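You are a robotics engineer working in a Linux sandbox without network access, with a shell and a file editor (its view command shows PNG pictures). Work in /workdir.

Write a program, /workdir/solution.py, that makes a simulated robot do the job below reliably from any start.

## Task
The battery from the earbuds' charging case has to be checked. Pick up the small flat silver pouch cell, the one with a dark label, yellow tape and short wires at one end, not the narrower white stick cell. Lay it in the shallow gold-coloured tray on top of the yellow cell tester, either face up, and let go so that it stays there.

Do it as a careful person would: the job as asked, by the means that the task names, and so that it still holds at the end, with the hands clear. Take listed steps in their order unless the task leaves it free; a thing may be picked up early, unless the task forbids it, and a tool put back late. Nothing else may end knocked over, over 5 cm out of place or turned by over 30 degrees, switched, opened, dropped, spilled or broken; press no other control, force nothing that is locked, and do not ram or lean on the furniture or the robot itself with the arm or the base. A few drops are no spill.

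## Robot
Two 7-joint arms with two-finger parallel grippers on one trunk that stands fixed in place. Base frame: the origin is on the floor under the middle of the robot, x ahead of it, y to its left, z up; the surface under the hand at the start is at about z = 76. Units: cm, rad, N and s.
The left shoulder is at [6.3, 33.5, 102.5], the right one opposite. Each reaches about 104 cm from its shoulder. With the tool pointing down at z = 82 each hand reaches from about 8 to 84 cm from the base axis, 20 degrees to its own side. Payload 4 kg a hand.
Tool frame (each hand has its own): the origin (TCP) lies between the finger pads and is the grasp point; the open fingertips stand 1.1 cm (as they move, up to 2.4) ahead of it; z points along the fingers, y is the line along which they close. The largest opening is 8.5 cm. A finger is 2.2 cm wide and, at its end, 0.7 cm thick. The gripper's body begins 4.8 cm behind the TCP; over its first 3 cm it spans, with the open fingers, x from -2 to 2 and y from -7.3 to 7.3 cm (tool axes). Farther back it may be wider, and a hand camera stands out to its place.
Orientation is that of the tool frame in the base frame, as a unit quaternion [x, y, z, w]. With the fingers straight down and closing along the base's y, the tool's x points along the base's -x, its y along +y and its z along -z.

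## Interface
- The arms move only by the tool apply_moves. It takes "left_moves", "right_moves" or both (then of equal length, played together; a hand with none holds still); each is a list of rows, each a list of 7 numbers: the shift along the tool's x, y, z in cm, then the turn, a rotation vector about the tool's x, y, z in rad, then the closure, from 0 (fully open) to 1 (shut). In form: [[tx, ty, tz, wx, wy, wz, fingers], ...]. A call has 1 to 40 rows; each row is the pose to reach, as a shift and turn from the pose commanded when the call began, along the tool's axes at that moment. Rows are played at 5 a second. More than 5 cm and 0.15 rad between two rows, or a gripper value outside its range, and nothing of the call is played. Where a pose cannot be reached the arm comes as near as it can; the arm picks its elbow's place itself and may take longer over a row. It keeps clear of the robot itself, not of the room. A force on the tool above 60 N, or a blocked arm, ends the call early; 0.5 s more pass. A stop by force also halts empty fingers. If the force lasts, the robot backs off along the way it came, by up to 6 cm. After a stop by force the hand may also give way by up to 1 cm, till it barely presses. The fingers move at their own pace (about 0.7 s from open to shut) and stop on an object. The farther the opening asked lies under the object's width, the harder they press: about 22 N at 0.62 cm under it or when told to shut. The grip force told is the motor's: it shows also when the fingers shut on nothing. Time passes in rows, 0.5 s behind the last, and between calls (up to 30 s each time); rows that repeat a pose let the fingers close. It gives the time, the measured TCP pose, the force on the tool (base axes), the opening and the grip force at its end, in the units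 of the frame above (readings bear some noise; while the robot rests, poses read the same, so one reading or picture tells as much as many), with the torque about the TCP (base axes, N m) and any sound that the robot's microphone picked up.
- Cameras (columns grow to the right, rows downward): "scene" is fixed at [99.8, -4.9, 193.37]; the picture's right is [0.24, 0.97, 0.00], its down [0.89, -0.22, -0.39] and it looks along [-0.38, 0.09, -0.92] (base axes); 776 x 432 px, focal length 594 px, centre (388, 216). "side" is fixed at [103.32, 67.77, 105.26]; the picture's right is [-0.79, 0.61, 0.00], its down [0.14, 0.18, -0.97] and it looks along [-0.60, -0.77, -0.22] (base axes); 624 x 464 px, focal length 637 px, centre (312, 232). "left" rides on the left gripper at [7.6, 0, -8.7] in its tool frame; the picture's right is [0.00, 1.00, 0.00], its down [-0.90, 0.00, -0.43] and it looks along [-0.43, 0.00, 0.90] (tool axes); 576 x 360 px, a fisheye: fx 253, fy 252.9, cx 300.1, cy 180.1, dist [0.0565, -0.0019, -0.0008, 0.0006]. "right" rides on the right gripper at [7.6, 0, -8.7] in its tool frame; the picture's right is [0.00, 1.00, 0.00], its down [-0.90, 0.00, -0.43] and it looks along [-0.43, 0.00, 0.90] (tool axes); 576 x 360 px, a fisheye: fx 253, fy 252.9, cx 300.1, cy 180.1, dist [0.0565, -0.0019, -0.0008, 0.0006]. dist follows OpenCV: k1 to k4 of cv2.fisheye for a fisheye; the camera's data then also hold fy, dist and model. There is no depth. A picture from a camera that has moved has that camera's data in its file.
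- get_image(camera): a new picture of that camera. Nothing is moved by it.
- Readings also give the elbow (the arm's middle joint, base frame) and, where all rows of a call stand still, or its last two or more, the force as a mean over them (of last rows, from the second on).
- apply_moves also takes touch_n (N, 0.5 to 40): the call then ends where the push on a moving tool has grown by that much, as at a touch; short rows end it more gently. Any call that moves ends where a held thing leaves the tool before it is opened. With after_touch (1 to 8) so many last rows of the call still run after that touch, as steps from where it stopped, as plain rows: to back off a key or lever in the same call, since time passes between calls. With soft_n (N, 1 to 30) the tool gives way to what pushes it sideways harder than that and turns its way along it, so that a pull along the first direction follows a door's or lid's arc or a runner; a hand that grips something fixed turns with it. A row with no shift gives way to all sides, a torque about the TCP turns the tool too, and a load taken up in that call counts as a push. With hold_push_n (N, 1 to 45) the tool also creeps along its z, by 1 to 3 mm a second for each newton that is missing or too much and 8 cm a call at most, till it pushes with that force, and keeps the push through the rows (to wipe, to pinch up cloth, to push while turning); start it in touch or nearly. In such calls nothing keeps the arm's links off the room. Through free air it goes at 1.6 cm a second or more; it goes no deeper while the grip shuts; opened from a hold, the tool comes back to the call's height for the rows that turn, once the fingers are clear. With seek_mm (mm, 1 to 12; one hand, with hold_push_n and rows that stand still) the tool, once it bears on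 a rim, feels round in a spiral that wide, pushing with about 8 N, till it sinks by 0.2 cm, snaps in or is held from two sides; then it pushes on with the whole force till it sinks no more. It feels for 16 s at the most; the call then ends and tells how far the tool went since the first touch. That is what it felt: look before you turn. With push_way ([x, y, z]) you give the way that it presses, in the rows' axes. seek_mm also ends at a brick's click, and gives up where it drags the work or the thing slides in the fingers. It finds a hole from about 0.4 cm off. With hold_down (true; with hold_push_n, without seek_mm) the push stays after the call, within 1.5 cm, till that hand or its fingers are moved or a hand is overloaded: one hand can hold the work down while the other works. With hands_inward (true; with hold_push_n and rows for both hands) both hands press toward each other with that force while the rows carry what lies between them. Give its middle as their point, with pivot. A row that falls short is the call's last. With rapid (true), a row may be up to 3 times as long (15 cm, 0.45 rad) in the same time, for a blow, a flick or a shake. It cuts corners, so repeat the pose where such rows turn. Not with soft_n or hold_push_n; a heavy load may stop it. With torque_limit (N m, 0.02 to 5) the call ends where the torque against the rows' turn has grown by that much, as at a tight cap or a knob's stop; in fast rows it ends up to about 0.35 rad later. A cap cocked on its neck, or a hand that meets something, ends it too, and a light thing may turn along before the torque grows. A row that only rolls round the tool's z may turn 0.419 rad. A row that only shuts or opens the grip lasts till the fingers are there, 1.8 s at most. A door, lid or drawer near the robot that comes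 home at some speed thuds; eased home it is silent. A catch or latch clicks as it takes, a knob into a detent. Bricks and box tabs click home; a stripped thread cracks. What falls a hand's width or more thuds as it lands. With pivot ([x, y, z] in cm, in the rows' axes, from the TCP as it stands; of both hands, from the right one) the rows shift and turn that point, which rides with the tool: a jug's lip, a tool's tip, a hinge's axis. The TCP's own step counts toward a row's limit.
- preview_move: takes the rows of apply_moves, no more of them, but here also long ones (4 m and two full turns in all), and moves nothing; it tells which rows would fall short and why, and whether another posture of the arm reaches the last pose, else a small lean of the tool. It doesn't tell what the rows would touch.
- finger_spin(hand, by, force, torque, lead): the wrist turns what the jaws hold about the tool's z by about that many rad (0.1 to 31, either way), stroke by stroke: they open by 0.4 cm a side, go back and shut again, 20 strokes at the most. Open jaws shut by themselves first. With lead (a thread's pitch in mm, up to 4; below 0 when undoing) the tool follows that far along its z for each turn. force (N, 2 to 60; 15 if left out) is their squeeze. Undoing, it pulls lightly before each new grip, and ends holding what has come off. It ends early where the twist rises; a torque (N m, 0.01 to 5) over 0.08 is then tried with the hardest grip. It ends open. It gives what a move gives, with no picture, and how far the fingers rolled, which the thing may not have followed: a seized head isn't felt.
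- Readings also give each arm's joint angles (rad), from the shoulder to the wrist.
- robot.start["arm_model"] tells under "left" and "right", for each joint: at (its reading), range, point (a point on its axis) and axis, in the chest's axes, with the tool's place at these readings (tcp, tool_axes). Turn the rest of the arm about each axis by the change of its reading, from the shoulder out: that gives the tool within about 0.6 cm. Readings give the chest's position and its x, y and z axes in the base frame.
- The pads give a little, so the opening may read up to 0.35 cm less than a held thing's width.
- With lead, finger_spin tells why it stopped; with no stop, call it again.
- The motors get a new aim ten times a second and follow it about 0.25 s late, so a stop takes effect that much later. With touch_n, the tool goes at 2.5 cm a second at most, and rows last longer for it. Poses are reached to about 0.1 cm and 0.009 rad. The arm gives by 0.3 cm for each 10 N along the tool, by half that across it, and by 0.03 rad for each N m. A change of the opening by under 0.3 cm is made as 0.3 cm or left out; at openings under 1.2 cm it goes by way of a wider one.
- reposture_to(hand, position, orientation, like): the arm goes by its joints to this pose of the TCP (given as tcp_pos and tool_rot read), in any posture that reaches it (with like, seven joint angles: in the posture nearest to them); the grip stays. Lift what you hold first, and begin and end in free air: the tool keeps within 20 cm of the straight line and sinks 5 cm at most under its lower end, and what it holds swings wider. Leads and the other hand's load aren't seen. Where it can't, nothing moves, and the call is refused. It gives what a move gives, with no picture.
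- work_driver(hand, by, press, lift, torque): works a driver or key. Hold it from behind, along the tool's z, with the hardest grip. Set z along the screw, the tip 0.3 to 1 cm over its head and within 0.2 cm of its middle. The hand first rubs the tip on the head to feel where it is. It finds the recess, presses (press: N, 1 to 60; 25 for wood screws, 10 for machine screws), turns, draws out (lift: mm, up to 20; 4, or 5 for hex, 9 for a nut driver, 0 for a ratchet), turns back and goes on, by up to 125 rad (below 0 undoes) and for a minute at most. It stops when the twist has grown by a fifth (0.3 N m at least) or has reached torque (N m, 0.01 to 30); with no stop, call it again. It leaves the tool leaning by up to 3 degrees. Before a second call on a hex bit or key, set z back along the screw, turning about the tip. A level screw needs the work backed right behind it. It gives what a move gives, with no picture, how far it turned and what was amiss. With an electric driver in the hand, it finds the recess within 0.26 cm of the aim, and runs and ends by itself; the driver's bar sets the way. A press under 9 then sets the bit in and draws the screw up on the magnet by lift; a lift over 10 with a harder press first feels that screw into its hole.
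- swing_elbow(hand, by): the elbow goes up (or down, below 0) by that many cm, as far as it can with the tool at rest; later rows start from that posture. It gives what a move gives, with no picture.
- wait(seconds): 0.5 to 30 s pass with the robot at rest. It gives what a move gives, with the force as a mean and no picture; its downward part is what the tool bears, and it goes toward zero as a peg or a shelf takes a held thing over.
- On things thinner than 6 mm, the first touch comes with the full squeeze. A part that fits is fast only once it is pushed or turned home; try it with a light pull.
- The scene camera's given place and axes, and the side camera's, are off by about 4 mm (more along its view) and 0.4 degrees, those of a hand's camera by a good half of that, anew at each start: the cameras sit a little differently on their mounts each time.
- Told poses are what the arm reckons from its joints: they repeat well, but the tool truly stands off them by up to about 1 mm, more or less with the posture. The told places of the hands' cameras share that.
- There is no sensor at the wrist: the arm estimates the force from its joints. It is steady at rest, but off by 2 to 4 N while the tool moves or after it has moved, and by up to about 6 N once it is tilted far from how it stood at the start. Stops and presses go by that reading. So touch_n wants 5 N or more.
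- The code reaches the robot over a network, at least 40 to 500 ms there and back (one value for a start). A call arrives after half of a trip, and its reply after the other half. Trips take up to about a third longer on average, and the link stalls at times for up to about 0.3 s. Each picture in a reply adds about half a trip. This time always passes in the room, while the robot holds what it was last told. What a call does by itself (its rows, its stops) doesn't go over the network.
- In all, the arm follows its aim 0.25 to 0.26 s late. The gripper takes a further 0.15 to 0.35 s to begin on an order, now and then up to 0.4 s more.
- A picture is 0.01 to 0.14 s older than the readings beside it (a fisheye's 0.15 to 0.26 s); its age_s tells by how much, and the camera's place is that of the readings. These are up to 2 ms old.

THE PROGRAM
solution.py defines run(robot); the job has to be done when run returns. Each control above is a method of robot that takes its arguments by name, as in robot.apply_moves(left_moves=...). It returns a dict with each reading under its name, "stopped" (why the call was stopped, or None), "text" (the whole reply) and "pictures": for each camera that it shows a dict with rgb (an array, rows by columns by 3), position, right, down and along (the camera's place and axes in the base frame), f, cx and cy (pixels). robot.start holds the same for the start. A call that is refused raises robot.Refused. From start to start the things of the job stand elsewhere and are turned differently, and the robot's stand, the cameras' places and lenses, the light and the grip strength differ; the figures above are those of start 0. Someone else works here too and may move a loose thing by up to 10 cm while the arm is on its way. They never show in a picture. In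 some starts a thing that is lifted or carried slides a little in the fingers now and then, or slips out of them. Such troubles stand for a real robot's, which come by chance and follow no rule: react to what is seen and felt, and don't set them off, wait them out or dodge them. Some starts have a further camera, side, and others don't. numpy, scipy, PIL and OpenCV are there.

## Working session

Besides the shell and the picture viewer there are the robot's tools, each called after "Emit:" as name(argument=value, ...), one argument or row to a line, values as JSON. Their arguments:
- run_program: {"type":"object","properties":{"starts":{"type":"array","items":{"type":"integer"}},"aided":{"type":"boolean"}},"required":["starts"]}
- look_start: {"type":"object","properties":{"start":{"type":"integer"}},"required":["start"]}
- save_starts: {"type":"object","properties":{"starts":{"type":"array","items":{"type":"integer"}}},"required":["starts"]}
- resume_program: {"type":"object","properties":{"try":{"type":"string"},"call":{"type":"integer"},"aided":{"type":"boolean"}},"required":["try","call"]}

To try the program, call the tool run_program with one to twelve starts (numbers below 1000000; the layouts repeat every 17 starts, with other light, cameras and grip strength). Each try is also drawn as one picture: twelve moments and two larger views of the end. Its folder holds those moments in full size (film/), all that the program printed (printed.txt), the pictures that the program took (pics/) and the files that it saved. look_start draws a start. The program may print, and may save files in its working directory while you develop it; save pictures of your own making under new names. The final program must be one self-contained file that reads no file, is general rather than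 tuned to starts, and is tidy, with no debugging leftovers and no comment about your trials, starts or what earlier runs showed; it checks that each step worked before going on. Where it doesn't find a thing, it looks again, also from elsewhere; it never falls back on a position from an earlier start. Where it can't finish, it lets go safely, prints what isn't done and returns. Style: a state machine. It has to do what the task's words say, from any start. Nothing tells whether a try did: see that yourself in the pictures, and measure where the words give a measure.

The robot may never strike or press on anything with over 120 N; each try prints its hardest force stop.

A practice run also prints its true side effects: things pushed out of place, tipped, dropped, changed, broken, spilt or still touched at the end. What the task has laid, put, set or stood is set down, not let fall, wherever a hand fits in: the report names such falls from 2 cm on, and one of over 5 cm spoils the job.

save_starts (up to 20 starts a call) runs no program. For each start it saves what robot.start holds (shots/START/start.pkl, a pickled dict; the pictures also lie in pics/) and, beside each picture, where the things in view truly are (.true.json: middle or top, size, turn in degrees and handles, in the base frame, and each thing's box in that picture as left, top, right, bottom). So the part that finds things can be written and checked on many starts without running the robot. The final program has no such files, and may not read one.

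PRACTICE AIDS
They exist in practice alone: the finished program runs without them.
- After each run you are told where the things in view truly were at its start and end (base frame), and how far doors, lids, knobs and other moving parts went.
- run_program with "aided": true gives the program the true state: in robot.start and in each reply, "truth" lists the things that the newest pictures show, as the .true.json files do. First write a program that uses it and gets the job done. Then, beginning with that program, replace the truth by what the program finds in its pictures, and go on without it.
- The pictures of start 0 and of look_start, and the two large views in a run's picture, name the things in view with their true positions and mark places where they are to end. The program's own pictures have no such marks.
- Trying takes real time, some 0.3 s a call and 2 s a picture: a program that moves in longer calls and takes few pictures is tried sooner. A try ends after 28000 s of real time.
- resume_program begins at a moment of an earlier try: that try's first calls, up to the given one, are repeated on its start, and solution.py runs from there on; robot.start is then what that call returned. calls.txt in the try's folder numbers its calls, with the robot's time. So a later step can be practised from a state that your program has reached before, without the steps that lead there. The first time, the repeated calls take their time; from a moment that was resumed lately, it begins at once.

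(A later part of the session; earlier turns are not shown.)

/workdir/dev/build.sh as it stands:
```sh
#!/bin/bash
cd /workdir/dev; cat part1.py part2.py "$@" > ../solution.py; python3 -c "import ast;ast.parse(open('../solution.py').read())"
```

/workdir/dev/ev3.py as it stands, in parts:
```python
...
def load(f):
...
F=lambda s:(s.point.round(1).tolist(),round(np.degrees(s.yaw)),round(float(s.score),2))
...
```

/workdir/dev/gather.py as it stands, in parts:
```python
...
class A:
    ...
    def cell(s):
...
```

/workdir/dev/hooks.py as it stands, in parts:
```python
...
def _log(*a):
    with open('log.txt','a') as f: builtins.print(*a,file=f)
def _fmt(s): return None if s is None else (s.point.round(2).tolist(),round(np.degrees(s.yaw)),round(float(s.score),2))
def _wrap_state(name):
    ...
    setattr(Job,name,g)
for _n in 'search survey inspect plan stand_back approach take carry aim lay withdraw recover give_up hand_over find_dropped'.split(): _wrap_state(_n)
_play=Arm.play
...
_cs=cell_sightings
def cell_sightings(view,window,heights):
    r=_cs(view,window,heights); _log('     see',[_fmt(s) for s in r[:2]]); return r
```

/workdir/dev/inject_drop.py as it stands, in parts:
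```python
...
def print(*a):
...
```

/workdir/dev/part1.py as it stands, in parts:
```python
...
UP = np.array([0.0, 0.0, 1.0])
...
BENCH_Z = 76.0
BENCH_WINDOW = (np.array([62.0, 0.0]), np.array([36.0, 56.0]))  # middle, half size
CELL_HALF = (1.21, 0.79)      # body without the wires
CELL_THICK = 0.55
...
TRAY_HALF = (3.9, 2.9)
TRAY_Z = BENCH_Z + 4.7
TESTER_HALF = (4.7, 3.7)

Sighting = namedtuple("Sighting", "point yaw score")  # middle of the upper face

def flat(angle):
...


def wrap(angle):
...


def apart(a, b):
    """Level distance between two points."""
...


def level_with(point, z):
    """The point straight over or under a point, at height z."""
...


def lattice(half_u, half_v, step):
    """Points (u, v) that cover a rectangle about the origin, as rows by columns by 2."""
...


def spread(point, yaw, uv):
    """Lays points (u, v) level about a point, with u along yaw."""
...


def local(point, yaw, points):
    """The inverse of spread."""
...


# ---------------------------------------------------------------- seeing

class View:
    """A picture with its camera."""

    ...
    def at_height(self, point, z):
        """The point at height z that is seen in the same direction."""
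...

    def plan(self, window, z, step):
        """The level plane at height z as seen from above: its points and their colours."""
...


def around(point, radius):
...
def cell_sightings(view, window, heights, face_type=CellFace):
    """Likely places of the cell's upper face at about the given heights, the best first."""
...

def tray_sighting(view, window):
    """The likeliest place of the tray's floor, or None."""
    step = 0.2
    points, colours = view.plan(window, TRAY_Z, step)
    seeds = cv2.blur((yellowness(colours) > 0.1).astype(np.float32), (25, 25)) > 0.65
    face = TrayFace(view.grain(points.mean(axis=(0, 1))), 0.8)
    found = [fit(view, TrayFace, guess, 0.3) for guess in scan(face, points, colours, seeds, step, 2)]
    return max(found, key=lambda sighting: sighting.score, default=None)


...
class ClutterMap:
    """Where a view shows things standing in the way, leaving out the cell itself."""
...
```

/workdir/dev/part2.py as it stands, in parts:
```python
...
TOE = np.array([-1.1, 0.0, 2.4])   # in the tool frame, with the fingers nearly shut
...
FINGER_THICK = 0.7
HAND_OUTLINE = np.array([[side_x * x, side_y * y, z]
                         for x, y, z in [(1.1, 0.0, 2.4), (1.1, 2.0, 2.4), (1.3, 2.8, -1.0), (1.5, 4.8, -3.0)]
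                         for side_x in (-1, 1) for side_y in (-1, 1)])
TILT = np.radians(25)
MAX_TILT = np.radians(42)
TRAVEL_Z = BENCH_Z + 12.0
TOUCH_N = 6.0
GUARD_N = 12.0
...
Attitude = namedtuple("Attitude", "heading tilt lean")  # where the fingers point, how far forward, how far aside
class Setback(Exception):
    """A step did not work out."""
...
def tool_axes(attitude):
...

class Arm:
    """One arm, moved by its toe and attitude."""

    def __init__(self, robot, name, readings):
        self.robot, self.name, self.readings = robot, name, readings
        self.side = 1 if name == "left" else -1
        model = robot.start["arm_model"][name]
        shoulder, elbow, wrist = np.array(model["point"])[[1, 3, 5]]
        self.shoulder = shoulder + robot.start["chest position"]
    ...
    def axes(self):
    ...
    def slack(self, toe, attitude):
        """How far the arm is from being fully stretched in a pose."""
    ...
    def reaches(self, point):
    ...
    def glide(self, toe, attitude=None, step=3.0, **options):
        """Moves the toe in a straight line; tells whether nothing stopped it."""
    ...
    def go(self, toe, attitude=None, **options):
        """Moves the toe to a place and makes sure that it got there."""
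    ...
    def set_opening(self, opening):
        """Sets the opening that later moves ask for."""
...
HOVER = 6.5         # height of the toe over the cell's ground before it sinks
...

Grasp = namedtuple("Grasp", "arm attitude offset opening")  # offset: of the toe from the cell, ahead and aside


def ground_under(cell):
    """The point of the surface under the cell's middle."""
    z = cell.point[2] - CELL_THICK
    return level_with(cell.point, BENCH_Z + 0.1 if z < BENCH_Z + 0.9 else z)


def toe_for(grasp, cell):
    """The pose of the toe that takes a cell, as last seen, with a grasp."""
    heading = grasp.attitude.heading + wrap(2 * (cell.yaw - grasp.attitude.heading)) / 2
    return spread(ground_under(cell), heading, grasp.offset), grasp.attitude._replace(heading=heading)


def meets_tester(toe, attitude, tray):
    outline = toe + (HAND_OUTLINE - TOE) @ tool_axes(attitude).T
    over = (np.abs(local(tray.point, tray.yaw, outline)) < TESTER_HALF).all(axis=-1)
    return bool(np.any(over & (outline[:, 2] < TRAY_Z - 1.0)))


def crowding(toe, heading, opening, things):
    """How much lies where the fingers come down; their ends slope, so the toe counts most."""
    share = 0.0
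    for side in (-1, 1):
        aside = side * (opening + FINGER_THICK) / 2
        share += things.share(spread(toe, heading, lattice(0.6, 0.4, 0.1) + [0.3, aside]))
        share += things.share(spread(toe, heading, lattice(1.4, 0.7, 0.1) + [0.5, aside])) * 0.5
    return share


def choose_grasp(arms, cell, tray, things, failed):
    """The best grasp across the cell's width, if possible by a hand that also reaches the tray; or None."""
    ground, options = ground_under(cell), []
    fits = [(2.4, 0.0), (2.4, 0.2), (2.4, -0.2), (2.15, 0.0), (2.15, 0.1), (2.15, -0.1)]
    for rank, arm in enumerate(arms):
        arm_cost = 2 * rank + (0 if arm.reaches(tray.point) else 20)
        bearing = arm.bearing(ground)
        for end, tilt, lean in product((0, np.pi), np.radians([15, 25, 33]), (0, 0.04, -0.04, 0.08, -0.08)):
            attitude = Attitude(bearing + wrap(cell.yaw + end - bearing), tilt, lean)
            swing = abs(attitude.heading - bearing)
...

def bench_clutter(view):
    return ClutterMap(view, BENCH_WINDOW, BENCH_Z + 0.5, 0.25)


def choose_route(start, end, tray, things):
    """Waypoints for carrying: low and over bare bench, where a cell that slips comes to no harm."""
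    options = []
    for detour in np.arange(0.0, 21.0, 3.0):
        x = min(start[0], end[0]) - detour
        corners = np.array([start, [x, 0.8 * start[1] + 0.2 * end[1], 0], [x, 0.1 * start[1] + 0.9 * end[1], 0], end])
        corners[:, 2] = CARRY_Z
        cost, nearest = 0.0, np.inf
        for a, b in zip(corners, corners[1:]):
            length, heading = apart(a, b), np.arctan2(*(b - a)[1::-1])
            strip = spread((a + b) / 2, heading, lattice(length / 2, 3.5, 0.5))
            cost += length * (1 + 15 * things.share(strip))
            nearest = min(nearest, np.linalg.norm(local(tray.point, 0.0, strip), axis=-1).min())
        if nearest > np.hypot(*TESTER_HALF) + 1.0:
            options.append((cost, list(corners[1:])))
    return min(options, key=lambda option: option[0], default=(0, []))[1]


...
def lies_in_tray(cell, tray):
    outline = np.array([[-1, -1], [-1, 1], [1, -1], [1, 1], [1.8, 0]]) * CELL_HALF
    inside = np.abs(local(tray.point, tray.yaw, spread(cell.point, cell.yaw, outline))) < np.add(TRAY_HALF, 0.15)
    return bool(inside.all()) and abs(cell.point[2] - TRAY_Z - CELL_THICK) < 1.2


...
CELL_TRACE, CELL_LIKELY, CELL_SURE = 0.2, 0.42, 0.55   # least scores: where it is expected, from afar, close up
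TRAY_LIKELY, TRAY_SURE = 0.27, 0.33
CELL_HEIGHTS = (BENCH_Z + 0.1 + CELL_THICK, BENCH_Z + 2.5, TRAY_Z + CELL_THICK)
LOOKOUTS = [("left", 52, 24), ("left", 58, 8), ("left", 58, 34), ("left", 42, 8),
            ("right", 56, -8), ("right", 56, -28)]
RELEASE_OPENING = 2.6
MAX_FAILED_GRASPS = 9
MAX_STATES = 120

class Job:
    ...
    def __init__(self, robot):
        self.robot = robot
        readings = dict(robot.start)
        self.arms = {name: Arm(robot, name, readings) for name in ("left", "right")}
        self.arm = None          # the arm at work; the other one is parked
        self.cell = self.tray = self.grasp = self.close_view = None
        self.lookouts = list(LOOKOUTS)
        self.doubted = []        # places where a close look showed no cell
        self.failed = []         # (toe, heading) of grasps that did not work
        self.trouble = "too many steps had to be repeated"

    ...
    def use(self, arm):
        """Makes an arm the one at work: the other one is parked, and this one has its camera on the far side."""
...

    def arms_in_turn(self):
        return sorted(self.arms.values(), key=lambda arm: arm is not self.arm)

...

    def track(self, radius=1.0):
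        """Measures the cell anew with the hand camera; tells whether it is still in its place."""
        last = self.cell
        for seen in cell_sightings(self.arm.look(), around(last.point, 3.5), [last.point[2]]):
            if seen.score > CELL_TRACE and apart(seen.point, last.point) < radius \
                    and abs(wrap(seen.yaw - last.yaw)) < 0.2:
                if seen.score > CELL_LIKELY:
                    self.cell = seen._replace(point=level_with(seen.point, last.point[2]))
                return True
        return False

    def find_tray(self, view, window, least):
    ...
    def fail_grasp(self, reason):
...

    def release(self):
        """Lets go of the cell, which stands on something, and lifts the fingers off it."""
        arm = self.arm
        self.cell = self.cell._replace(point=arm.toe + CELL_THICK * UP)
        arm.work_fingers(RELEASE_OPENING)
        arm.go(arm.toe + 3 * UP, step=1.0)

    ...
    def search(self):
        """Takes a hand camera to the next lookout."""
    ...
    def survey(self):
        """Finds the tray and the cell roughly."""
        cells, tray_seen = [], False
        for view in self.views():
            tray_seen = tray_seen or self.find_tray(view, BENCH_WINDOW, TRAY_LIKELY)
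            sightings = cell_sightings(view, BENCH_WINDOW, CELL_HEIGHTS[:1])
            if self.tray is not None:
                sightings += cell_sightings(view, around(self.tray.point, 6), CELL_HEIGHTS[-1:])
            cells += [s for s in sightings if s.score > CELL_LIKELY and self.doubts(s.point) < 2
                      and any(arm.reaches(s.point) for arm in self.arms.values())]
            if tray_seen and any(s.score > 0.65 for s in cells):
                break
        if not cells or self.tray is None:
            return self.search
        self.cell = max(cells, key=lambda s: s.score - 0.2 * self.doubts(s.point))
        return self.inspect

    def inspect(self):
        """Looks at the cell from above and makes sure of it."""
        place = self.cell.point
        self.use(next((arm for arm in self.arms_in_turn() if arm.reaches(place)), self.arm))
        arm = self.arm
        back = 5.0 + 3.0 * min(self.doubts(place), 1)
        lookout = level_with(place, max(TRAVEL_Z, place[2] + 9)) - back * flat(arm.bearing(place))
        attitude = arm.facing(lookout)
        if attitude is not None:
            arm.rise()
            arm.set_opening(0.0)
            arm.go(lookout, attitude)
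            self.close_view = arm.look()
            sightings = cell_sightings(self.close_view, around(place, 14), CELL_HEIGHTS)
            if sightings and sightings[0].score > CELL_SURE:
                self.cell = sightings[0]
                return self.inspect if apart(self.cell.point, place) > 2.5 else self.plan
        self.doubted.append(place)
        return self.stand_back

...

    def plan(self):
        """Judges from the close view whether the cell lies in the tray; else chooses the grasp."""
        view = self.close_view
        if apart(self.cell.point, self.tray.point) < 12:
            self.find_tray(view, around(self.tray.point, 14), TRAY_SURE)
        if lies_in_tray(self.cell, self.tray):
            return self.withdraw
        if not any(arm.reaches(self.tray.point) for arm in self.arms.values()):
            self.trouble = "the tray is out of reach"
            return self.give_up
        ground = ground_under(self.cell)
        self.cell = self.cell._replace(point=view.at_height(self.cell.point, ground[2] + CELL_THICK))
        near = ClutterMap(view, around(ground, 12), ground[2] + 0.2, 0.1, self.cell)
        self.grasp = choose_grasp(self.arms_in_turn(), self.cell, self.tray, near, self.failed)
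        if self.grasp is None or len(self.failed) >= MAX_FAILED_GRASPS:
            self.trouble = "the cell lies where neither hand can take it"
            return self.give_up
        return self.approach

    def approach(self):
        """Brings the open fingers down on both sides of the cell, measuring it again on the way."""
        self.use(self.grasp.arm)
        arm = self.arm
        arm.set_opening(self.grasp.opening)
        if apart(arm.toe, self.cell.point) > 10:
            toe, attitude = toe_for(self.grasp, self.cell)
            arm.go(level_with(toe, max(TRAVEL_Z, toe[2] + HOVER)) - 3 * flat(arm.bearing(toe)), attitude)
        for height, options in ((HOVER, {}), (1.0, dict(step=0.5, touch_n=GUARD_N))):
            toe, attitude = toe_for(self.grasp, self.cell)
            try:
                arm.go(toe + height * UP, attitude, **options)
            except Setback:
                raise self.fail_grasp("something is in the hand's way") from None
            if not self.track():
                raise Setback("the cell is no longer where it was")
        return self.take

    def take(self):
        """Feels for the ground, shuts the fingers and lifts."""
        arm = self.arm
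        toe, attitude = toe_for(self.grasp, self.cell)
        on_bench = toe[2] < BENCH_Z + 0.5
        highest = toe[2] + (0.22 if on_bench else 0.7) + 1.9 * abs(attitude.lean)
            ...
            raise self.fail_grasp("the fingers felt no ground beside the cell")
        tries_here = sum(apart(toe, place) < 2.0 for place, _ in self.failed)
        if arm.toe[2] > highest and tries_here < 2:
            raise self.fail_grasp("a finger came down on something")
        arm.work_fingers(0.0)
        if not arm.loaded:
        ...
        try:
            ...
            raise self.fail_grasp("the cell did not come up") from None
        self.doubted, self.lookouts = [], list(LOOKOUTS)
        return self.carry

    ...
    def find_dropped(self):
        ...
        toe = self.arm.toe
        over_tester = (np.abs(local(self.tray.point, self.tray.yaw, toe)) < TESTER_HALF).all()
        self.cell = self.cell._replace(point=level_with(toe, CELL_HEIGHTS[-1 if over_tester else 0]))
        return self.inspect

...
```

```bash
cd /workdir/dev; cat > /tmp/e4.py <<'E'
import sys; sys.path.insert(0,'/workdir/dev')
from ev3 import *
from multiprocessing import Pool
def job(s):
    out=[]
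    for cam in('scene','side'):
        f=glob.glob(f'/workdir/shots/{s}/pics/*{cam}.png')
        if f: out.append([F(x) for x in cell_sightings(load(f[0]),BENCH_WINDOW,[77.6],CellEdge)[:1]])
    st=[(x['name'],x['centre'],x['size']) for x in json.load(open(glob.glob(f'/workdir/shots/{s}/pics/*scene.true.json')[0]))['things'] if 'stick' in x['name']]
    return s,out,st
with Pool(8) as p:
    for x in p.map(job,range(0,34,2)): print(x)
E
OMP_NUM_THREADS=1 python3 /tmp/e4.py; grep -l "stick" ../shots/*/pics/*.true.json | head -3; grep -o '{"name": "[^"]*stick[^}]*}' ../shots/*/pics/*.true.json | head -3
```

```text
(0, [[([75.5, 16.7, 77.6], -169, 0.54)], [([68.2, -46.0, 77.6], 83, 0.48)]], [])
(2, [[([79.5, 12.4, 77.6], -170, 0.58)], [([76.8, 8.6, 77.6], 81, 0.53)]], [])
(4, [[([82.4, 12.6, 77.6], 8, 0.65)], [([79.3, 13.5, 77.4], -94, 0.32)]], [])
(6, [[([82.3, 13.1, 77.6], 8, 0.65)], [([77.0, -18.4, 77.6], -7, 0.52)]], [])
(8, [[([88.4, 12.8, 77.6], 9, 0.7)], [([81.9, -10.0, 77.4], -14, 0.42)]], [])
(10, [[([79.3, 11.9, 77.6], -169, 0.62)], [([78.1, 27.4, 77.8], 49, 0.4)]], [])
(12, [[([71.5, 11.8, 77.6], 9, 0.62)], [([62.8, 17.5, 74.8], 102, 0.48)]], [])
(14, [[([83.2, 13.2, 77.6], 9, 0.59)], [([78.7, -4.4, 76.5], 163, 0.44)]], [])
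(16, [[([78.3, 18.2, 77.6], 8, 0.63)], [([69.5, 18.3, 77.6], -163, 0.37)]], [])
(18, [[([83.7, 12.7, 77.6], 9, 0.68)], [([77.4, -4.7, 77.1], -82, 0.57)]], [])
(20, [[([83.9, 18.0, 77.6], 9, 0.62)], [([76.8, 18.2, 77.6], 5, 0.59)]], [])
(22, [[([83.5, 7.7, 77.6], 7, 0.71)], [([82.8, 8.2, 76.8], 9, 0.74)]], [])
(24, [[([78.5, 12.8, 77.6], 8, 0.64)], [([65.7, 4.3, 67.1], 165, 0.45)]], [])
(26, [[([83.1, 13.3, 77.6], 9, 0.65)], [([66.4, 13.4, 77.6], -177, 0.53)]], [])
(28, [[([77.9, 16.5, 77.6], 8, 0.62)], [([77.2, 14.0, 77.6], 63, 0.6)]], [])
(30, [[([75.6, 17.7, 77.6], -170, 0.6)], [([73.4, 14.5, 77.6], 50, 0.59)]], [])
(32, [[([79.1, 17.4, 77.6], 9, 0.53)], [([71.3, 19.1, 77.6], -175, 0.41)]], [])
```

```bash
cd /workdir; cat shots/*/pics/*.true.json | grep -o '"name": "[^"]*"' | sort | uniq -c | sort -rn | awk '{$1=$1};1' | tr '\n' ';' | sed 's/"name": //g'; python3 - <<'E'
from PIL import Image
im=Image.open('runs/006_start25/pics/011_left.png').crop((60,10,160,70)).resize((600,360),Image.LANCZOS)
b=Image.open('runs/006_start25/pics/009_scene.png').crop((480,300,776,432)).resize((807,360),Image.LANCZOS)
o=Image.new('RGB',(1407,360)); o.paste(im,(0,0)); o.paste(b,(600,0)); o.save('/tmp/m.png')
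E
```

```text
192 "charging circuit board";160 "silicone ear tip";148 "pouch cell";148 "cell tester tray";136 "tweezers";136 "tweezer leaf";136 "earbud charging case";136 "blue charging case lid";132 "steel prying pick";120 "torn rubber mat";112 "cleaning brush";112 "cell test button";104 "cell tester";88 "rubber band";88 "pliers handle";80 "earbud circuit board";76 "precision screwdriver";64 "opened earbud";36 "alcohol dispenser";32 "metal spudger";20 "white earbud";20 "earbud stem cover";16 "nipper pliers";12 "braided usb plug";12 "braided usb cable";8 "usb mains adapter";8 "length of solder wire";8 "cotton wad";4 "test probe";4 "rubber mat";4 "cleaning cloth";
```

View /tmp/m.png

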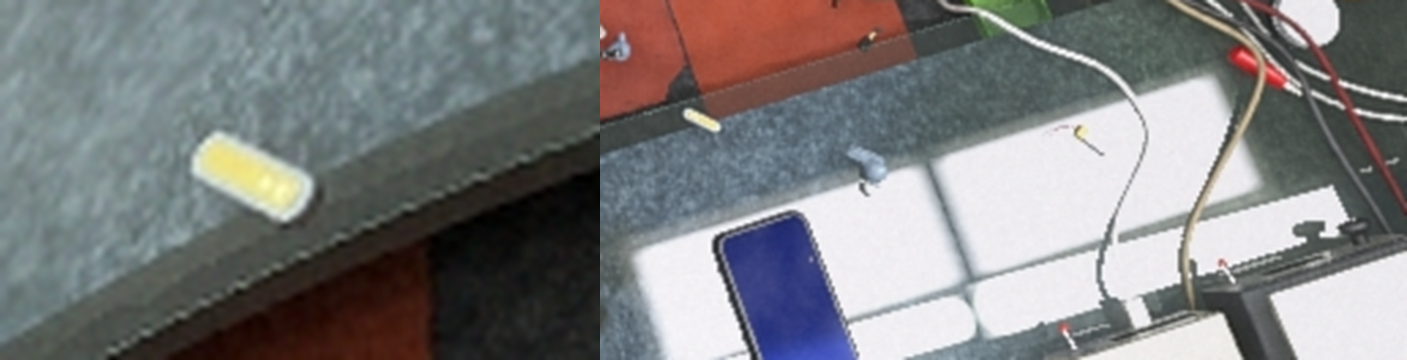

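```bash
cd /workdir/dev; python3 - <<'E'
s=open('part1.py').read()
def rep(a,b):
    global s
    assert s.count(a)==1,(s.count(a),a)
    s=s.replace(a,b)
rep('''Sighting = namedtuple("Sighting", "point yaw score")  # middle of the upper face''',
    '''Sighting = namedtuple("Sighting", "point yaw score on_edge", defaults=[False])  # point: middle of the upper face''')
rep('''TESTER_HALF = (4.7, 3.7)
''','''RIM_Z = TRAY_Z + 0.5
TESTER_HALF = (4.7, 3.7)
''')
rep('''def tray_sighting(''','''def edge_sightings(view, window, heights):
    """The same for the cell on its edge; as a bare bar is easier to mistake, it is judged more strictly."""
    found = cell_sightings(view, window, [z + 2 * CELL_HALF[1] - CELL_THICK for z in heights], CellEdge)
    return [sighting._replace(score=sighting.score ** 3, on_edge=True) for sighting in found]


def tray_sighting(''')
rep('''

# ---------------------------------------------------------------- seeing
''','''

def within(sighting, half, points):
    """Which points lie over or under a rectangle about a sighting."""
    return (np.abs(local(sighting.point, sighting.yaw, points)) < half).all(axis=-1)


# ---------------------------------------------------------------- seeing
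''')
s+='''

class TrayMap:
    """The same for the tester's top, where all but the tray's floor is in the way."""

    def __init__(self, tray):
        self.tray = tray

    def share(self, points):
        return 1.0 - float(within(self.tray, TRAY_HALF, points).mean())
'''
open('part1.py','w').write(s)

s=open('part2.py').read()
rep('''HAND_OUTLINE = np.array([[side_x * x, side_y * y, z]
                         for x, y, z in [(1.1, 0.0, 2.4), (1.1, 2.0, 2.4), (1.3, 2.8, -1.0), (1.5, 4.8, -3.0)]
                         for side_x in (-1, 1) for side_y in (-1, 1)])
''','''HAND_PROFILE = np.array([[-4.8, 2.0, 5.0], [-3.0, 1.9, 3.6], [-1.0, 1.3, 1.6], [2.4, 1.1, 0.75]])  # z, half x, half y
''')
rep('''class Arm:''','''def hand_skin(opening):
    """Points on the outside of the fingers and their links, from the toe along the tool's axes."""
    z, across, face = np.meshgrid(np.linspace(-4.8, 2.4, 10), np.linspace(-1, 1, 9), (-1, 1))
    half_x, half_y = (np.interp(z, HAND_PROFILE[:, 0], HAND_PROFILE[:, k]) for k in (1, 2))
    return np.stack([face * half_x, across * (half_y + opening / 2), z], axis=-1).reshape(-1, 3) - TOE


class Arm:''')
a=s.index('Grasp = namedtuple'); b=s.index('def bench_clutter')
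s=s[:a]+'''Grasp = namedtuple("Grasp", "arm attitude offset opening")  # offset: of the toe from the cell, ahead and aside
Stroke = namedtuple("Stroke", "arm attitude start end")


def on_tester(point):
    return point[2] >= TRAY_Z


def settle(cell, tray, view):
    """Puts a sighting, whose height is only roughly known, on what it must rest on; gives it and that ground."""
    height = 2 * CELL_HALF[1] if cell.on_edge else CELL_THICK
    z = cell.point[2] - height
    if z > BENCH_Z + 2.3 and within(tray, np.add(TESTER_HALF, 0.5), cell.point):
        z = TRAY_Z
    elif z < BENCH_Z + 0.9:
        z = BENCH_Z + 0.1
    point = view.at_height(cell.point, z + height)
    return cell._replace(point=point), level_with(point, z)


def toe_for(grasp, cell):
    """The pose of the toe that takes a lying cell, as last seen, with a grasp."""
    heading = grasp.attitude.heading + wrap(2 * (cell.yaw - grasp.attitude.heading)) / 2
    return spread(cell.point - CELL_THICK * UP, heading, grasp.offset), grasp.attitude._replace(heading=heading)


def meets_tester(toe, attitude, skin, tray):
    """Whether a hand that comes down on the bench would brush the tester."""
    if on_tester(toe) or apart(toe, tray.point) > 15:
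        return False
    points = toe + skin @ tool_axes(attitude).T
    return bool(np.any(within(tray, TESTER_HALF, points) & (points[:, 2] < RIM_Z + 0.2)))


def easy_poses(arms, ground, tray, headings, tilts, leans):
    """The (arm, attitude, cost) with which a place is reached. The first arm is preferred, if it reaches the tray."""
    for rank, arm in enumerate(arms):
        bearing, arm_cost = arm.bearing(ground), 2 * rank + (0 if arm.reaches(tray.point) else 20)
        for heading, tilt, lean in product(headings, np.radians(tilts), leans):
            swing = wrap(heading - bearing)
            attitude = Attitude(bearing + swing, tilt, lean)
            if abs(swing) < 1.9 and min(arm.slack(ground + z * UP, attitude) for z in (0, HOVER)) > 1.2:
                yield arm, attitude, arm_cost + 0.3 * abs(swing) + 3 * abs(tilt - TILT) + 10 * abs(lean)


def cheapest(options):
    """Of (cost, choice) pairs, the best choice, or None."""
    return min(options, key=lambda option: option[0], default=(0, None))[1]


def crowding(toe, heading, opening, things):
    """How much lies where the fingers come down; their ends slope, so the toe counts most."""
    share = 0.0
    for side in (-1, 1):
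        aside = side * (opening + FINGER_THICK) / 2
        share += things.share(spread(toe, heading, lattice(0.6, 0.4, 0.1) + [0.3, aside]))
        share += things.share(spread(toe, heading, lattice(1.4, 0.7, 0.1) + [0.5, aside])) * 0.5
    return share


def choose_grasp(arms, cell, ground, tray, things, failed):
    """The best grasp across the cell's width that is unlike those that failed, or None."""
    fits = [(2.4, 0.0), (2.4, 0.2), (2.4, -0.2), (2.15, 0.0), (2.15, 0.1), (2.15, -0.1)]
    skin, options = hand_skin(2.4), []
    for arm, attitude, pose_cost in easy_poses(arms, ground, tray, (cell.yaw, cell.yaw + np.pi), (15, 25, 33),
                                               (0, 0.04, -0.04, 0.08, -0.08)):
        for ahead, (opening, aside) in product((-0.3, -0.7, 0.1, 0.5), fits):
            grasp = Grasp(arm, attitude, np.array([ahead, aside]), opening)
            toe = spread(ground, attitude.heading, grasp.offset)
            if meets_tester(toe, attitude, skin, tray):
                continue
            cost = (pose_cost + 0.4 * abs(ahead + 0.3) + 0.7 * abs(aside) + 0.5 * (2.4 - opening)
                    + 4 * crowding(toe, attitude.heading, opening, things)
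                    + sum(np.exp(-apart(toe, place) / 0.6) + np.exp(-apart(toe, place) / 3.0) * 0.5
                          for place, heading in failed if abs(wrap(heading - attitude.heading)) < 0.5))
            options.append((cost, grasp))
    return cheapest(options)


def choose_stroke(arms, cell, ground, tray, things):
    """The best sideways stroke of the shut fingers to tip a standing cell over or push a lying one free, or None."""
    if cell.on_edge:
        headings, lift, beyond = (cell.yaw, cell.yaw + np.pi), 0.8, 0.5
    else:
        headings, lift, beyond = np.radians(np.arange(0, 360, 15)), 0.65 if on_tester(ground) else 0.1, 1.5
    skin, options = hand_skin(0.0), []
    for arm, attitude, pose_cost in easy_poses(arms, ground, tray, headings, (10, 18, 25, 33), (0,)):
        farthest_back = min(1.7, 0.3 / np.tan(attitude.tilt))
        for back, side in product((farthest_back, farthest_back / 2), (-1, 1)):
            path = spread(ground + lift * UP, attitude.heading,
                          np.array([[-back, side * aside] for aside in np.linspace(-2.6, beyond, 4)]))
            if any(meets_tester(toe, attitude, skin, tray) for toe in path):
                continue
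            swept = spread(ground, attitude.heading, lattice(1.2, 2.5 + beyond, 0.2))
            landing = spread(ground, attitude.heading, np.array([0.0, side * (beyond + 1.5)]))
            cost = (pose_cost + 8 * things.share(swept)
                    + apart(landing, tray.point) * (1 if on_tester(ground) else -1))
            options.append((cost, Stroke(arm, attitude, path[0], path[-1])))
    return cheapest(options)


'''+s[b:]
rep('''    return min(options, key=lambda option: option[0], default=(0, []))[1]''','''    return cheapest(options) or []''')
rep('''    outline = np.array([[-1, -1], [-1, 1], [1, -1], [1, 1], [1.8, 0]]) * CELL_HALF
    inside = np.abs(local(tray.point, tray.yaw, spread(cell.point, cell.yaw, outline))) < np.add(TRAY_HALF, 0.15)
    return bool(inside.all()) and abs(cell.point[2] - TRAY_Z - CELL_THICK) < 1.2
''','''    """Whether the cell lies on a face, with its corners and its wires over the tray's floor."""
    outline = spread(cell.point, cell.yaw, np.array([[-1, -1], [-1, 1], [1, -1], [1, 1], [2, 0]]) * CELL_HALF)
    return on_tester(cell.point) and not cell.on_edge and bool(within(tray, np.add(TRAY_HALF, -0.15), outline).all())
''')
rep("MAX_FAILED_GRASPS = 9\nMAX_STATES = 120","GRASPS_PER_PLACE = 4\nMAX_NUDGES = 6\nMAX_STATES = 200")
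rep('''        self.cell = self.tray = self.grasp = self.close_view = None
''','''        self.cell = self.tray = self.grasp = self.stroke = self.close_view = None
        self.handled_at = None   # where the fingers last had the cell; near there it may stand on its edge
''')
rep('''        self.trouble = "too many''','''        self.nudges = 0
        self.trouble = "too many''')
rep('''    def track(self''','''    def failures(self, point):
        return sum(apart(point, place) < 2.0 for place, _ in self.failed)

    def sight_cell(self, view, window, heights):
        sightings = cell_sightings(view, window, heights)
        if self.handled_at is not None:
            sightings += edge_sightings(view, around(self.handled_at, 14), heights)
        return sightings

    def track(self''')
rep('''        self.cell = self.cell._replace(point=arm.toe + CELL_THICK * UP)
        arm.work''','''        self.expect_cell(arm.toe + CELL_THICK * UP)
        arm.work''')
rep('''    def release(self):''','''    def expect_cell(self, point):
        self.cell, self.handled_at = self.cell._replace(point=point), point

    def release(self):''')
rep("sightings = cell_sightings(view, BENCH_WINDOW, CELL_HEIGHTS[:1])","sightings = self.sight_cell(view, BENCH_WINDOW, CELL_HEIGHTS[:1])")
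rep('''            sightings = cell_sightings(self.close_view, around(place, 14), CELL_HEIGHTS)
            if sightings and sightings[0].score > CELL_SURE:
                self.cell = sightings[0]
''','''            sightings = self.sight_cell(self.close_view, around(place, 14), CELL_HEIGHTS)
            if any(s.score > CELL_SURE for s in sightings):
                self.cell = max(sightings, key=lambda s: s.score)
''')
a=s.index('    def plan(self):'); b=s.index('    def approach(self):')
s=s[:a]+'''    def plan(self):
        """Judges from the close view whether the cell lies in the tray; else chooses a grasp, or first a nudge."""
        view, arms = self.close_view, self.arms_in_turn()
        if apart(self.cell.point, self.tray.point) < 12:
            self.find_tray(view, around(self.tray.point, 14), TRAY_SURE)
        self.cell, ground = settle(self.cell, self.tray, view)
        if lies_in_tray(self.cell, self.tray):
            return self.withdraw
        if not any(arm.reaches(self.tray.point) for arm in arms):
            self.trouble = "the tray is out of reach"
            return self.give_up
        things = (TrayMap(self.tray) if on_tester(ground)
                  else ClutterMap(view, around(ground, 12), ground[2] + 0.2, 0.1, self.cell))
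        if not self.cell.on_edge and self.failures(ground) < GRASPS_PER_PLACE:
            self.grasp = choose_grasp(arms, self.cell, ground, self.tray, things, self.failed)
            if self.grasp is not None:
                return self.approach
        self.stroke = choose_stroke(arms, self.cell, ground, self.tray, things)
        if self.stroke is not None and self.nudges < MAX_NUDGES:
            return self.nudge
        self.trouble = "the cell lies where neither hand can take it"
        return self.give_up

    def nudge(self):
        """Gently tips the cell over or pushes it to where it can be taken; the next look tells how that went."""
        arm, attitude, start, end = self.stroke
        self.nudges, self.failed = self.nudges + 1, []
        self.bring_over(arm, start, attitude, 0.0)
        arm.go(start, step=0.5, touch_n=GUARD_N)
        arm.glide(end, step=0.3, touch_n=TOUCH_N)
        arm.go(arm.toe + 3 * UP, step=1.5)
        self.expect_cell(level_with(end, self.cell.point[2]))
        return self.inspect

'''+s[b:]
a=s.index('        self.use(self.grasp.arm)\n        arm = self.arm'); b=s.index('    def take(self):')
s=s[:a]+'''        self.bring_over(self.grasp.arm, *toe_for(self.grasp, self.cell), self.grasp.opening)
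        if self.track():
            toe, attitude = toe_for(self.grasp, self.cell)
            try:
                self.arm.go(toe + 1.0 * UP, attitude, step=0.5, touch_n=GUARD_N)
            except Setback:
                raise self.fail_grasp("something is in the hand's way") from None
            if self.track():
                return self.take
        raise Setback("the cell is no longer where it was")

'''+s[b:]
rep('''    def arms_in_turn(self):''','''    def bring_over(self, arm, toe, attitude, opening):
        """Brings a hand to hover over a pose of its toe."""
        self.use(arm)
        arm.set_opening(opening)
        if apart(arm.toe, toe) > 10:
            arm.go(level_with(toe, max(TRAVEL_Z, toe[2] + HOVER)) - 3 * flat(arm.bearing(toe)), attitude)
        arm.go(toe + HOVER * UP, attitude)

    def arms_in_turn(self):''')
rep('''        tries_here = sum(apart(toe, place) < 2.0 for place, _ in self.failed)
        if arm.toe[2] > highest and tries_here < 2:
            raise self.fail_grasp("a finger came down on something")
''','''        if arm.toe[2] > highest and self.failures(toe) < 2:
            raise self.fail_grasp("a finger came down on something")
        self.handled_at = toe
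''')
rep('''        over_tester = (np.abs(local(self.tray.point, self.tray.yaw, toe)) < TESTER_HALF).all()
        self.cell = self.cell._replace(point=level_with(toe, CELL_HEIGHTS[-1 if over_tester else 0]))
''','''        self.expect_cell(level_with(toe, CELL_HEIGHTS[-1 if within(self.tray, TESTER_HALF, toe) else 0]))
''')
rep("self.doubted, self.lookouts = [], list(LOOKOUTS)","self.doubted, self.failed, self.lookouts = [], [], list(LOOKOUTS)")
open('part2.py','w').write(s)
s=open('hooks.py').read()
rep("hand_over find_dropped'","hand_over find_dropped nudge'")
rep('''def cell_sightings(view,window,heights):
    r=_cs(view,window,heights);''','''def cell_sightings(view,window,heights,*a):
    r=_cs(view,window,heights,*a);''')
rep("round(float(s.score),2))","round(float(s.score),2),*['EDGE'][:s.on_edge])")
open('hooks.py','w').write(s)
E
grep -n "ground_under" part2.py
cat > cfg.py <<'E'

_SEED=0; _DX=(-20,-8); _DY=(-3,10); _LEAN=(0.0,0.3); _DROPS=3; MAX_STATES=80
E
./build.sh hooks.py inject_drop.py inject_edge.py cfg.py
```

```text
(no output)
```

Emit:
run_program(
  starts=[9,10],
  aided=true,
)

```text
start 9: the program ran to its end; ended at 270 s after 151 calls; force stops 0; side effects: none; picture: runs/011_start9/film.png
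truly, at the start (base frame, cm): pouch cell middle [68.4, 15.9, 76.4], turned -106.0 degrees; cell tester tray top [76.5, -13.0, 80.7], turned -90.0 degrees; silicone ear tip middle [68.0, -21.0, 76.3], turned -98.0 degrees; cell test button middle [73.0, -15.9, 78.4], slid to -0.0 (shut 0.0, open 0.2); charging circuit board middle [69.5, -30.5, 76.2], turned -104.0 degrees; cell tester middle [76.5, -13.0, 78.6], turned -90.0 degrees; charging circuit board middle [76.0, -31.5, 76.2], turned -82.0 degrees; blue charging case lid middle [66.4, 29.3, 77.4], turned to -0.0 degrees (shut 0.0, open 105.0); alcohol dispenser middle [84.5, -25.0, 79.9], turned -90.0 degrees; earbud charging case middle [68.8, 29.4, 77.4], turned 93.0 degrees; precision screwdriver middle [69.6, 1.9, 76.4], turned 76.0 degrees; cleaning brush middle [66.0, 3.1, 76.7], turned -88.0 degrees; metal spudger middle [72.2, 1.4, 76.2], turned -102.0 degrees; tweezer leaf middle [72.8, 27.7, 76.5], turned to 3.0 degrees (shut 0.0, open 3.0); tweezers middle [72.0, 27.5, 76.2], turned -152.0 degrees; steel prying pick middle [74.5, 23.2, 76.3], turned 1.0 degrees
truly, at the end (base frame, cm): pouch cell middle [77.0, -12.9, 81.0], turned 16.0 degrees; cell tester tray top [76.5, -13.0, 80.7], turned -90.0 degrees; silicone ear tip middle [68.0, -21.0, 76.3], turned -98.0 degrees; cell test button middle [73.0, -15.9, 78.4], slid to -0.0 (shut 0.0, open 0.2); charging circuit board middle [69.5, -30.5, 76.2], turned -104.0 degrees; cell tester middle [76.5, -13.0, 78.6], turned -90.0 degrees; cleaning brush middle [66.0, 3.1, 76.7], turned -88.0 degrees; precision screwdriver middle [69.6, 1.9, 76.4], turned 76.0 degrees; charging circuit board middle [76.0, -31.5, 76.2], turned -82.0 degrees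; metal spudger middle [72.2, 1.4, 76.2], turned -102.0 degrees; blue charging case lid middle [66.4, 29.3, 77.4], turned to -0.0 degrees (shut 0.0, open 105.0); alcohol dispenser middle [84.5, -25.0, 79.9], turned -90.0 degrees; rubber band middle [68.2, 48.5, 76.3]; rubber band middle [68.9, 47.0, 76.4]; earbud charging case middle [68.8, 29.4, 77.4], turned 93.0 degrees; length of solder wire middle [82.1, -35.2, 76.0], turned -80.0 degrees
truly, parts that move: cell test button slides from 0 (shut) to 2 (open) mm: -0 at the start, -0 to -0 on the way, -0 at the end; blue charging case lid turns from 0 (shut) to 105 (open) degrees: -0 at the start, -0 to -0 on the way, -0 at the end; tweezer leaf turns from 0 (shut) to 3 (open) degrees: 3 at the start, 3 to 3 on the way, 3 at the end; pliers handle turns from 0 (shut) to 25 (open) degrees: -0 at the start, -0 to -0 on the way, -0 at the end; white charging case lid turns from 0 (shut) to 105 (open) degrees: -0 at the start, -0 to -0 on the way, -0 at the end
Done: the pouch cell lies in the tester's tray.

start 10: the program ran to its end; ended at 261 s after 151 calls; force stops 0; side effects: none; picture: runs/011_start10/film.png
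truly, at the start (base frame, cm): pouch cell middle [67.7, 19.9, 76.4], turned -92.0 degrees; cell tester tray top [76.5, -13.0, 80.7], turned -90.0 degrees; blue charging case lid middle [66.4, 29.3, 77.4], turned to -0.0 degrees (shut 0.0, open 105.0); earbud charging case middle [68.8, 29.4, 77.4], turned 93.0 degrees; tweezer leaf middle [72.8, 27.7, 76.5], turned to 3.0 degrees (shut 0.0, open 3.0); tweezers middle [72.0, 27.5, 76.2], turned -152.0 degrees; rubber band middle [68.2, 48.5, 76.3]; steel prying pick middle [74.5, 23.2, 76.3], turned 1.0 degrees; torn rubber mat middle [74.8, 24.7, 76.1], turned -90.0 degrees; silicone ear tip middle [68.0, -21.0, 76.3], turned -98.0 degrees; earbud circuit board middle [79.1, 29.6, 77.3], turned 75.0 degrees; opened earbud middle [78.6, 30.2, 76.7], turned 75.0 degrees; cell test button middle [73.0, -15.9, 78.4], slid to -0.0 (shut 0.0, open 0.2); earbud stem cover middle [86.7, 33.8, 85.1], turned 48.0 degrees; charging circuit board middle [69.5, -30.5, 76.2], turned -104.0 degrees; pliers handle middle [76.5, 15.6, 76.5], turned to -0.0 degrees (shut 0.0, open 25.0)
truly, at the end (base frame, cm): pouch cell middle [76.4, -12.9, 81.0], turned -164.0 degrees; cell tester tray top [76.5, -13.0, 80.7], turned -90.0 degrees; silicone ear tip middle [68.0, -21.0, 76.3], turned -98.0 degrees; cell test button middle [73.0, -15.9, 78.4], slid to -0.0 (shut 0.0, open 0.2); charging circuit board middle [69.5, -30.5, 76.2], turned -104.0 degrees; cell tester middle [76.5, -13.0, 78.6], turned -90.0 degrees; cleaning brush middle [66.0, 3.1, 76.7], turned -88.0 degrees; precision screwdriver middle [69.6, 1.9, 76.4], turned 76.0 degrees; charging circuit board middle [76.0, -31.5, 76.2], turned -82.0 degrees; metal spudger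 middle [72.2, 1.4, 76.2], turned -102.0 degrees; alcohol dispenser middle [84.5, -25.0, 79.9], turned -90.0 degrees; blue charging case lid middle [66.4, 29.3, 77.4], turned to -0.0 degrees (shut 0.0, open 105.0); rubber band middle [68.2, 48.5, 76.3]; rubber band middle [68.9, 47.0, 76.4]; earbud charging case middle [68.8, 29.4, 77.4], turned 93.0 degrees; length of solder wire middle [82.1, -35.2, 76.0], turned -80.0 degrees
truly, parts that move: blue charging case lid turns from 0 (shut) to 105 (open) degrees: -0 at the start, -0 to -0 on the way, -0 at the end; tweezer leaf turns from 0 (shut) to 3 (open) degrees: 3 at the start, 3 to 3 on the way, 3 at the end; cell test button slides from 0 (shut) to 2 (open) mm: -0 at the start, -0 to -0 on the way, -0 at the end; pliers handle turns from 0 (shut) to 25 (open) degrees: -0 at the start, -0 to -0 on the way, -0 at the end; white charging case lid turns from 0 (shut) to 105 (open) degrees: -0 at the start, -0 to -0 on the way, -0 at the end
Done: the pouch cell lies in the tester's tray.
```

```bash
cd /workdir/runs; for s in 9 10; do echo == $s; grep -E "^(TRUTH|PRINT|DROP|nudge)" 011_start$s/log.txt | grep -v injected | cut -c1-100 | uniq -c | head -24; done
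```

```text
== 9
      1 DROP 1 [63.9 -8.6 76. ] [-41.  72.   0.]
      1 TRUTH [([63.5, -9.3, 76.8], -131.0, 90, [76.0, 77.6])]
      1 nudge t 90.2 cell ([62.96, -8.68, 77.68], -131, 0.85, 'EDGE') tray  
      1 DROP 2 [57.4 -8.4 76. ] [49. 72.  0.]
      1 TRUTH [([57.2, -8.7, 76.8], -49.0, 90, [76.0, 77.6])]
      1 nudge t 154.8 cell ([55.84, -8.15, 77.68], -49, 0.9, 'EDGE') tray  
      1 DROP 3 [65.9 -5.3 76. ] [11. 72.  0.]
      1 TRUTH [([65.9, -4.5, 76.8], 100.0, 90, [76.0, 77.6])]
      1 nudge t 227.3 cell ([65.47, -6.04, 77.68], 100, 0.9, 'EDGE') tray  
      1 PRINT Done: the pouch cell lies in the tester's tray.
== 10
      1 DROP 1 [ 58.3 -13.4  76. ] [-11.  72.   0.]
      1 TRUTH [([58.5, -12.6, 76.8], 77.0, 90, [76.0, 77.6])]
      1 nudge t 79.2 cell ([58.0, -12.48, 77.68], 78, 0.84, 'EDGE') tray  
      1 DROP 2 [ 57.4 -15.2  76. ] [-44.  72.   0.]
      1 TRUTH [([47.1, -12.1, 76.8], 179.0, 90, [76.0, 77.6])]
      1 nudge t 147.2 cell ([47.24, -11.56, 77.68], 178, 0.9, 'EDGE') tray  
      1 DROP 3 [67.5 -8.9 76. ] [-34.  72.   0.]
      1 TRUTH [([67.5, -8.8, 76.8], -125.0, 90, [76.0, 77.6])]
      1 nudge t 224.8 cell ([67.14, -8.52, 77.68], -125, 0.85, 'EDGE') tray  
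      1 PRINT Done: the pouch cell lies in the tester's tray.
```

```bash
cd /workdir/dev; cat >> inject_drop.py <<'E'
_lit=lies_in_tray
def lies_in_tray(cell,tray):
    r=_lit(cell,tray)
    if on_tester(cell.point): _log('JUDGE',r,local(tray.point,tray.yaw,cell.point).round(2),round(np.degrees(wrap(cell.yaw-tray.yaw))))
    return r and _n[0]>=_DROPS
E
cat > cfg.py <<'E'

_SEED=1; _DX=(-5.5,-2); _DY=(-3,6); _LEAN=(0.0,0.2); _DROPS=7; MAX_NUDGES=30
E
./build.sh hooks.py inject_drop.py cfg.py
cat > show.sh <<'E'
#!/bin/bash
for d in /workdir/runs/$1_start*; do echo == $d; grep -E "^(TRUTH|PRINT|DROP|nudge|JUDGE|hand_over|search)" $d/log.txt | grep -v injected | sed -E 's/^DROP ([0-9]+).*/\nD\1/; s/TRUTH \[\(//; s/\)\]$//; s/PRINT Setback: /!/; s/^nudge.*/NUDGE/; s/^search.*/search/; s/the fingers did not close on the cell/noclose/; s/a finger came down on something/ontop/; s/something is in the hand.s way/inway/' | tr '\n' '|' | sed 's/||/\n/g' | cut -c1-330; echo; done
E
chmod +x show.sh
```

```text
(no output)
```

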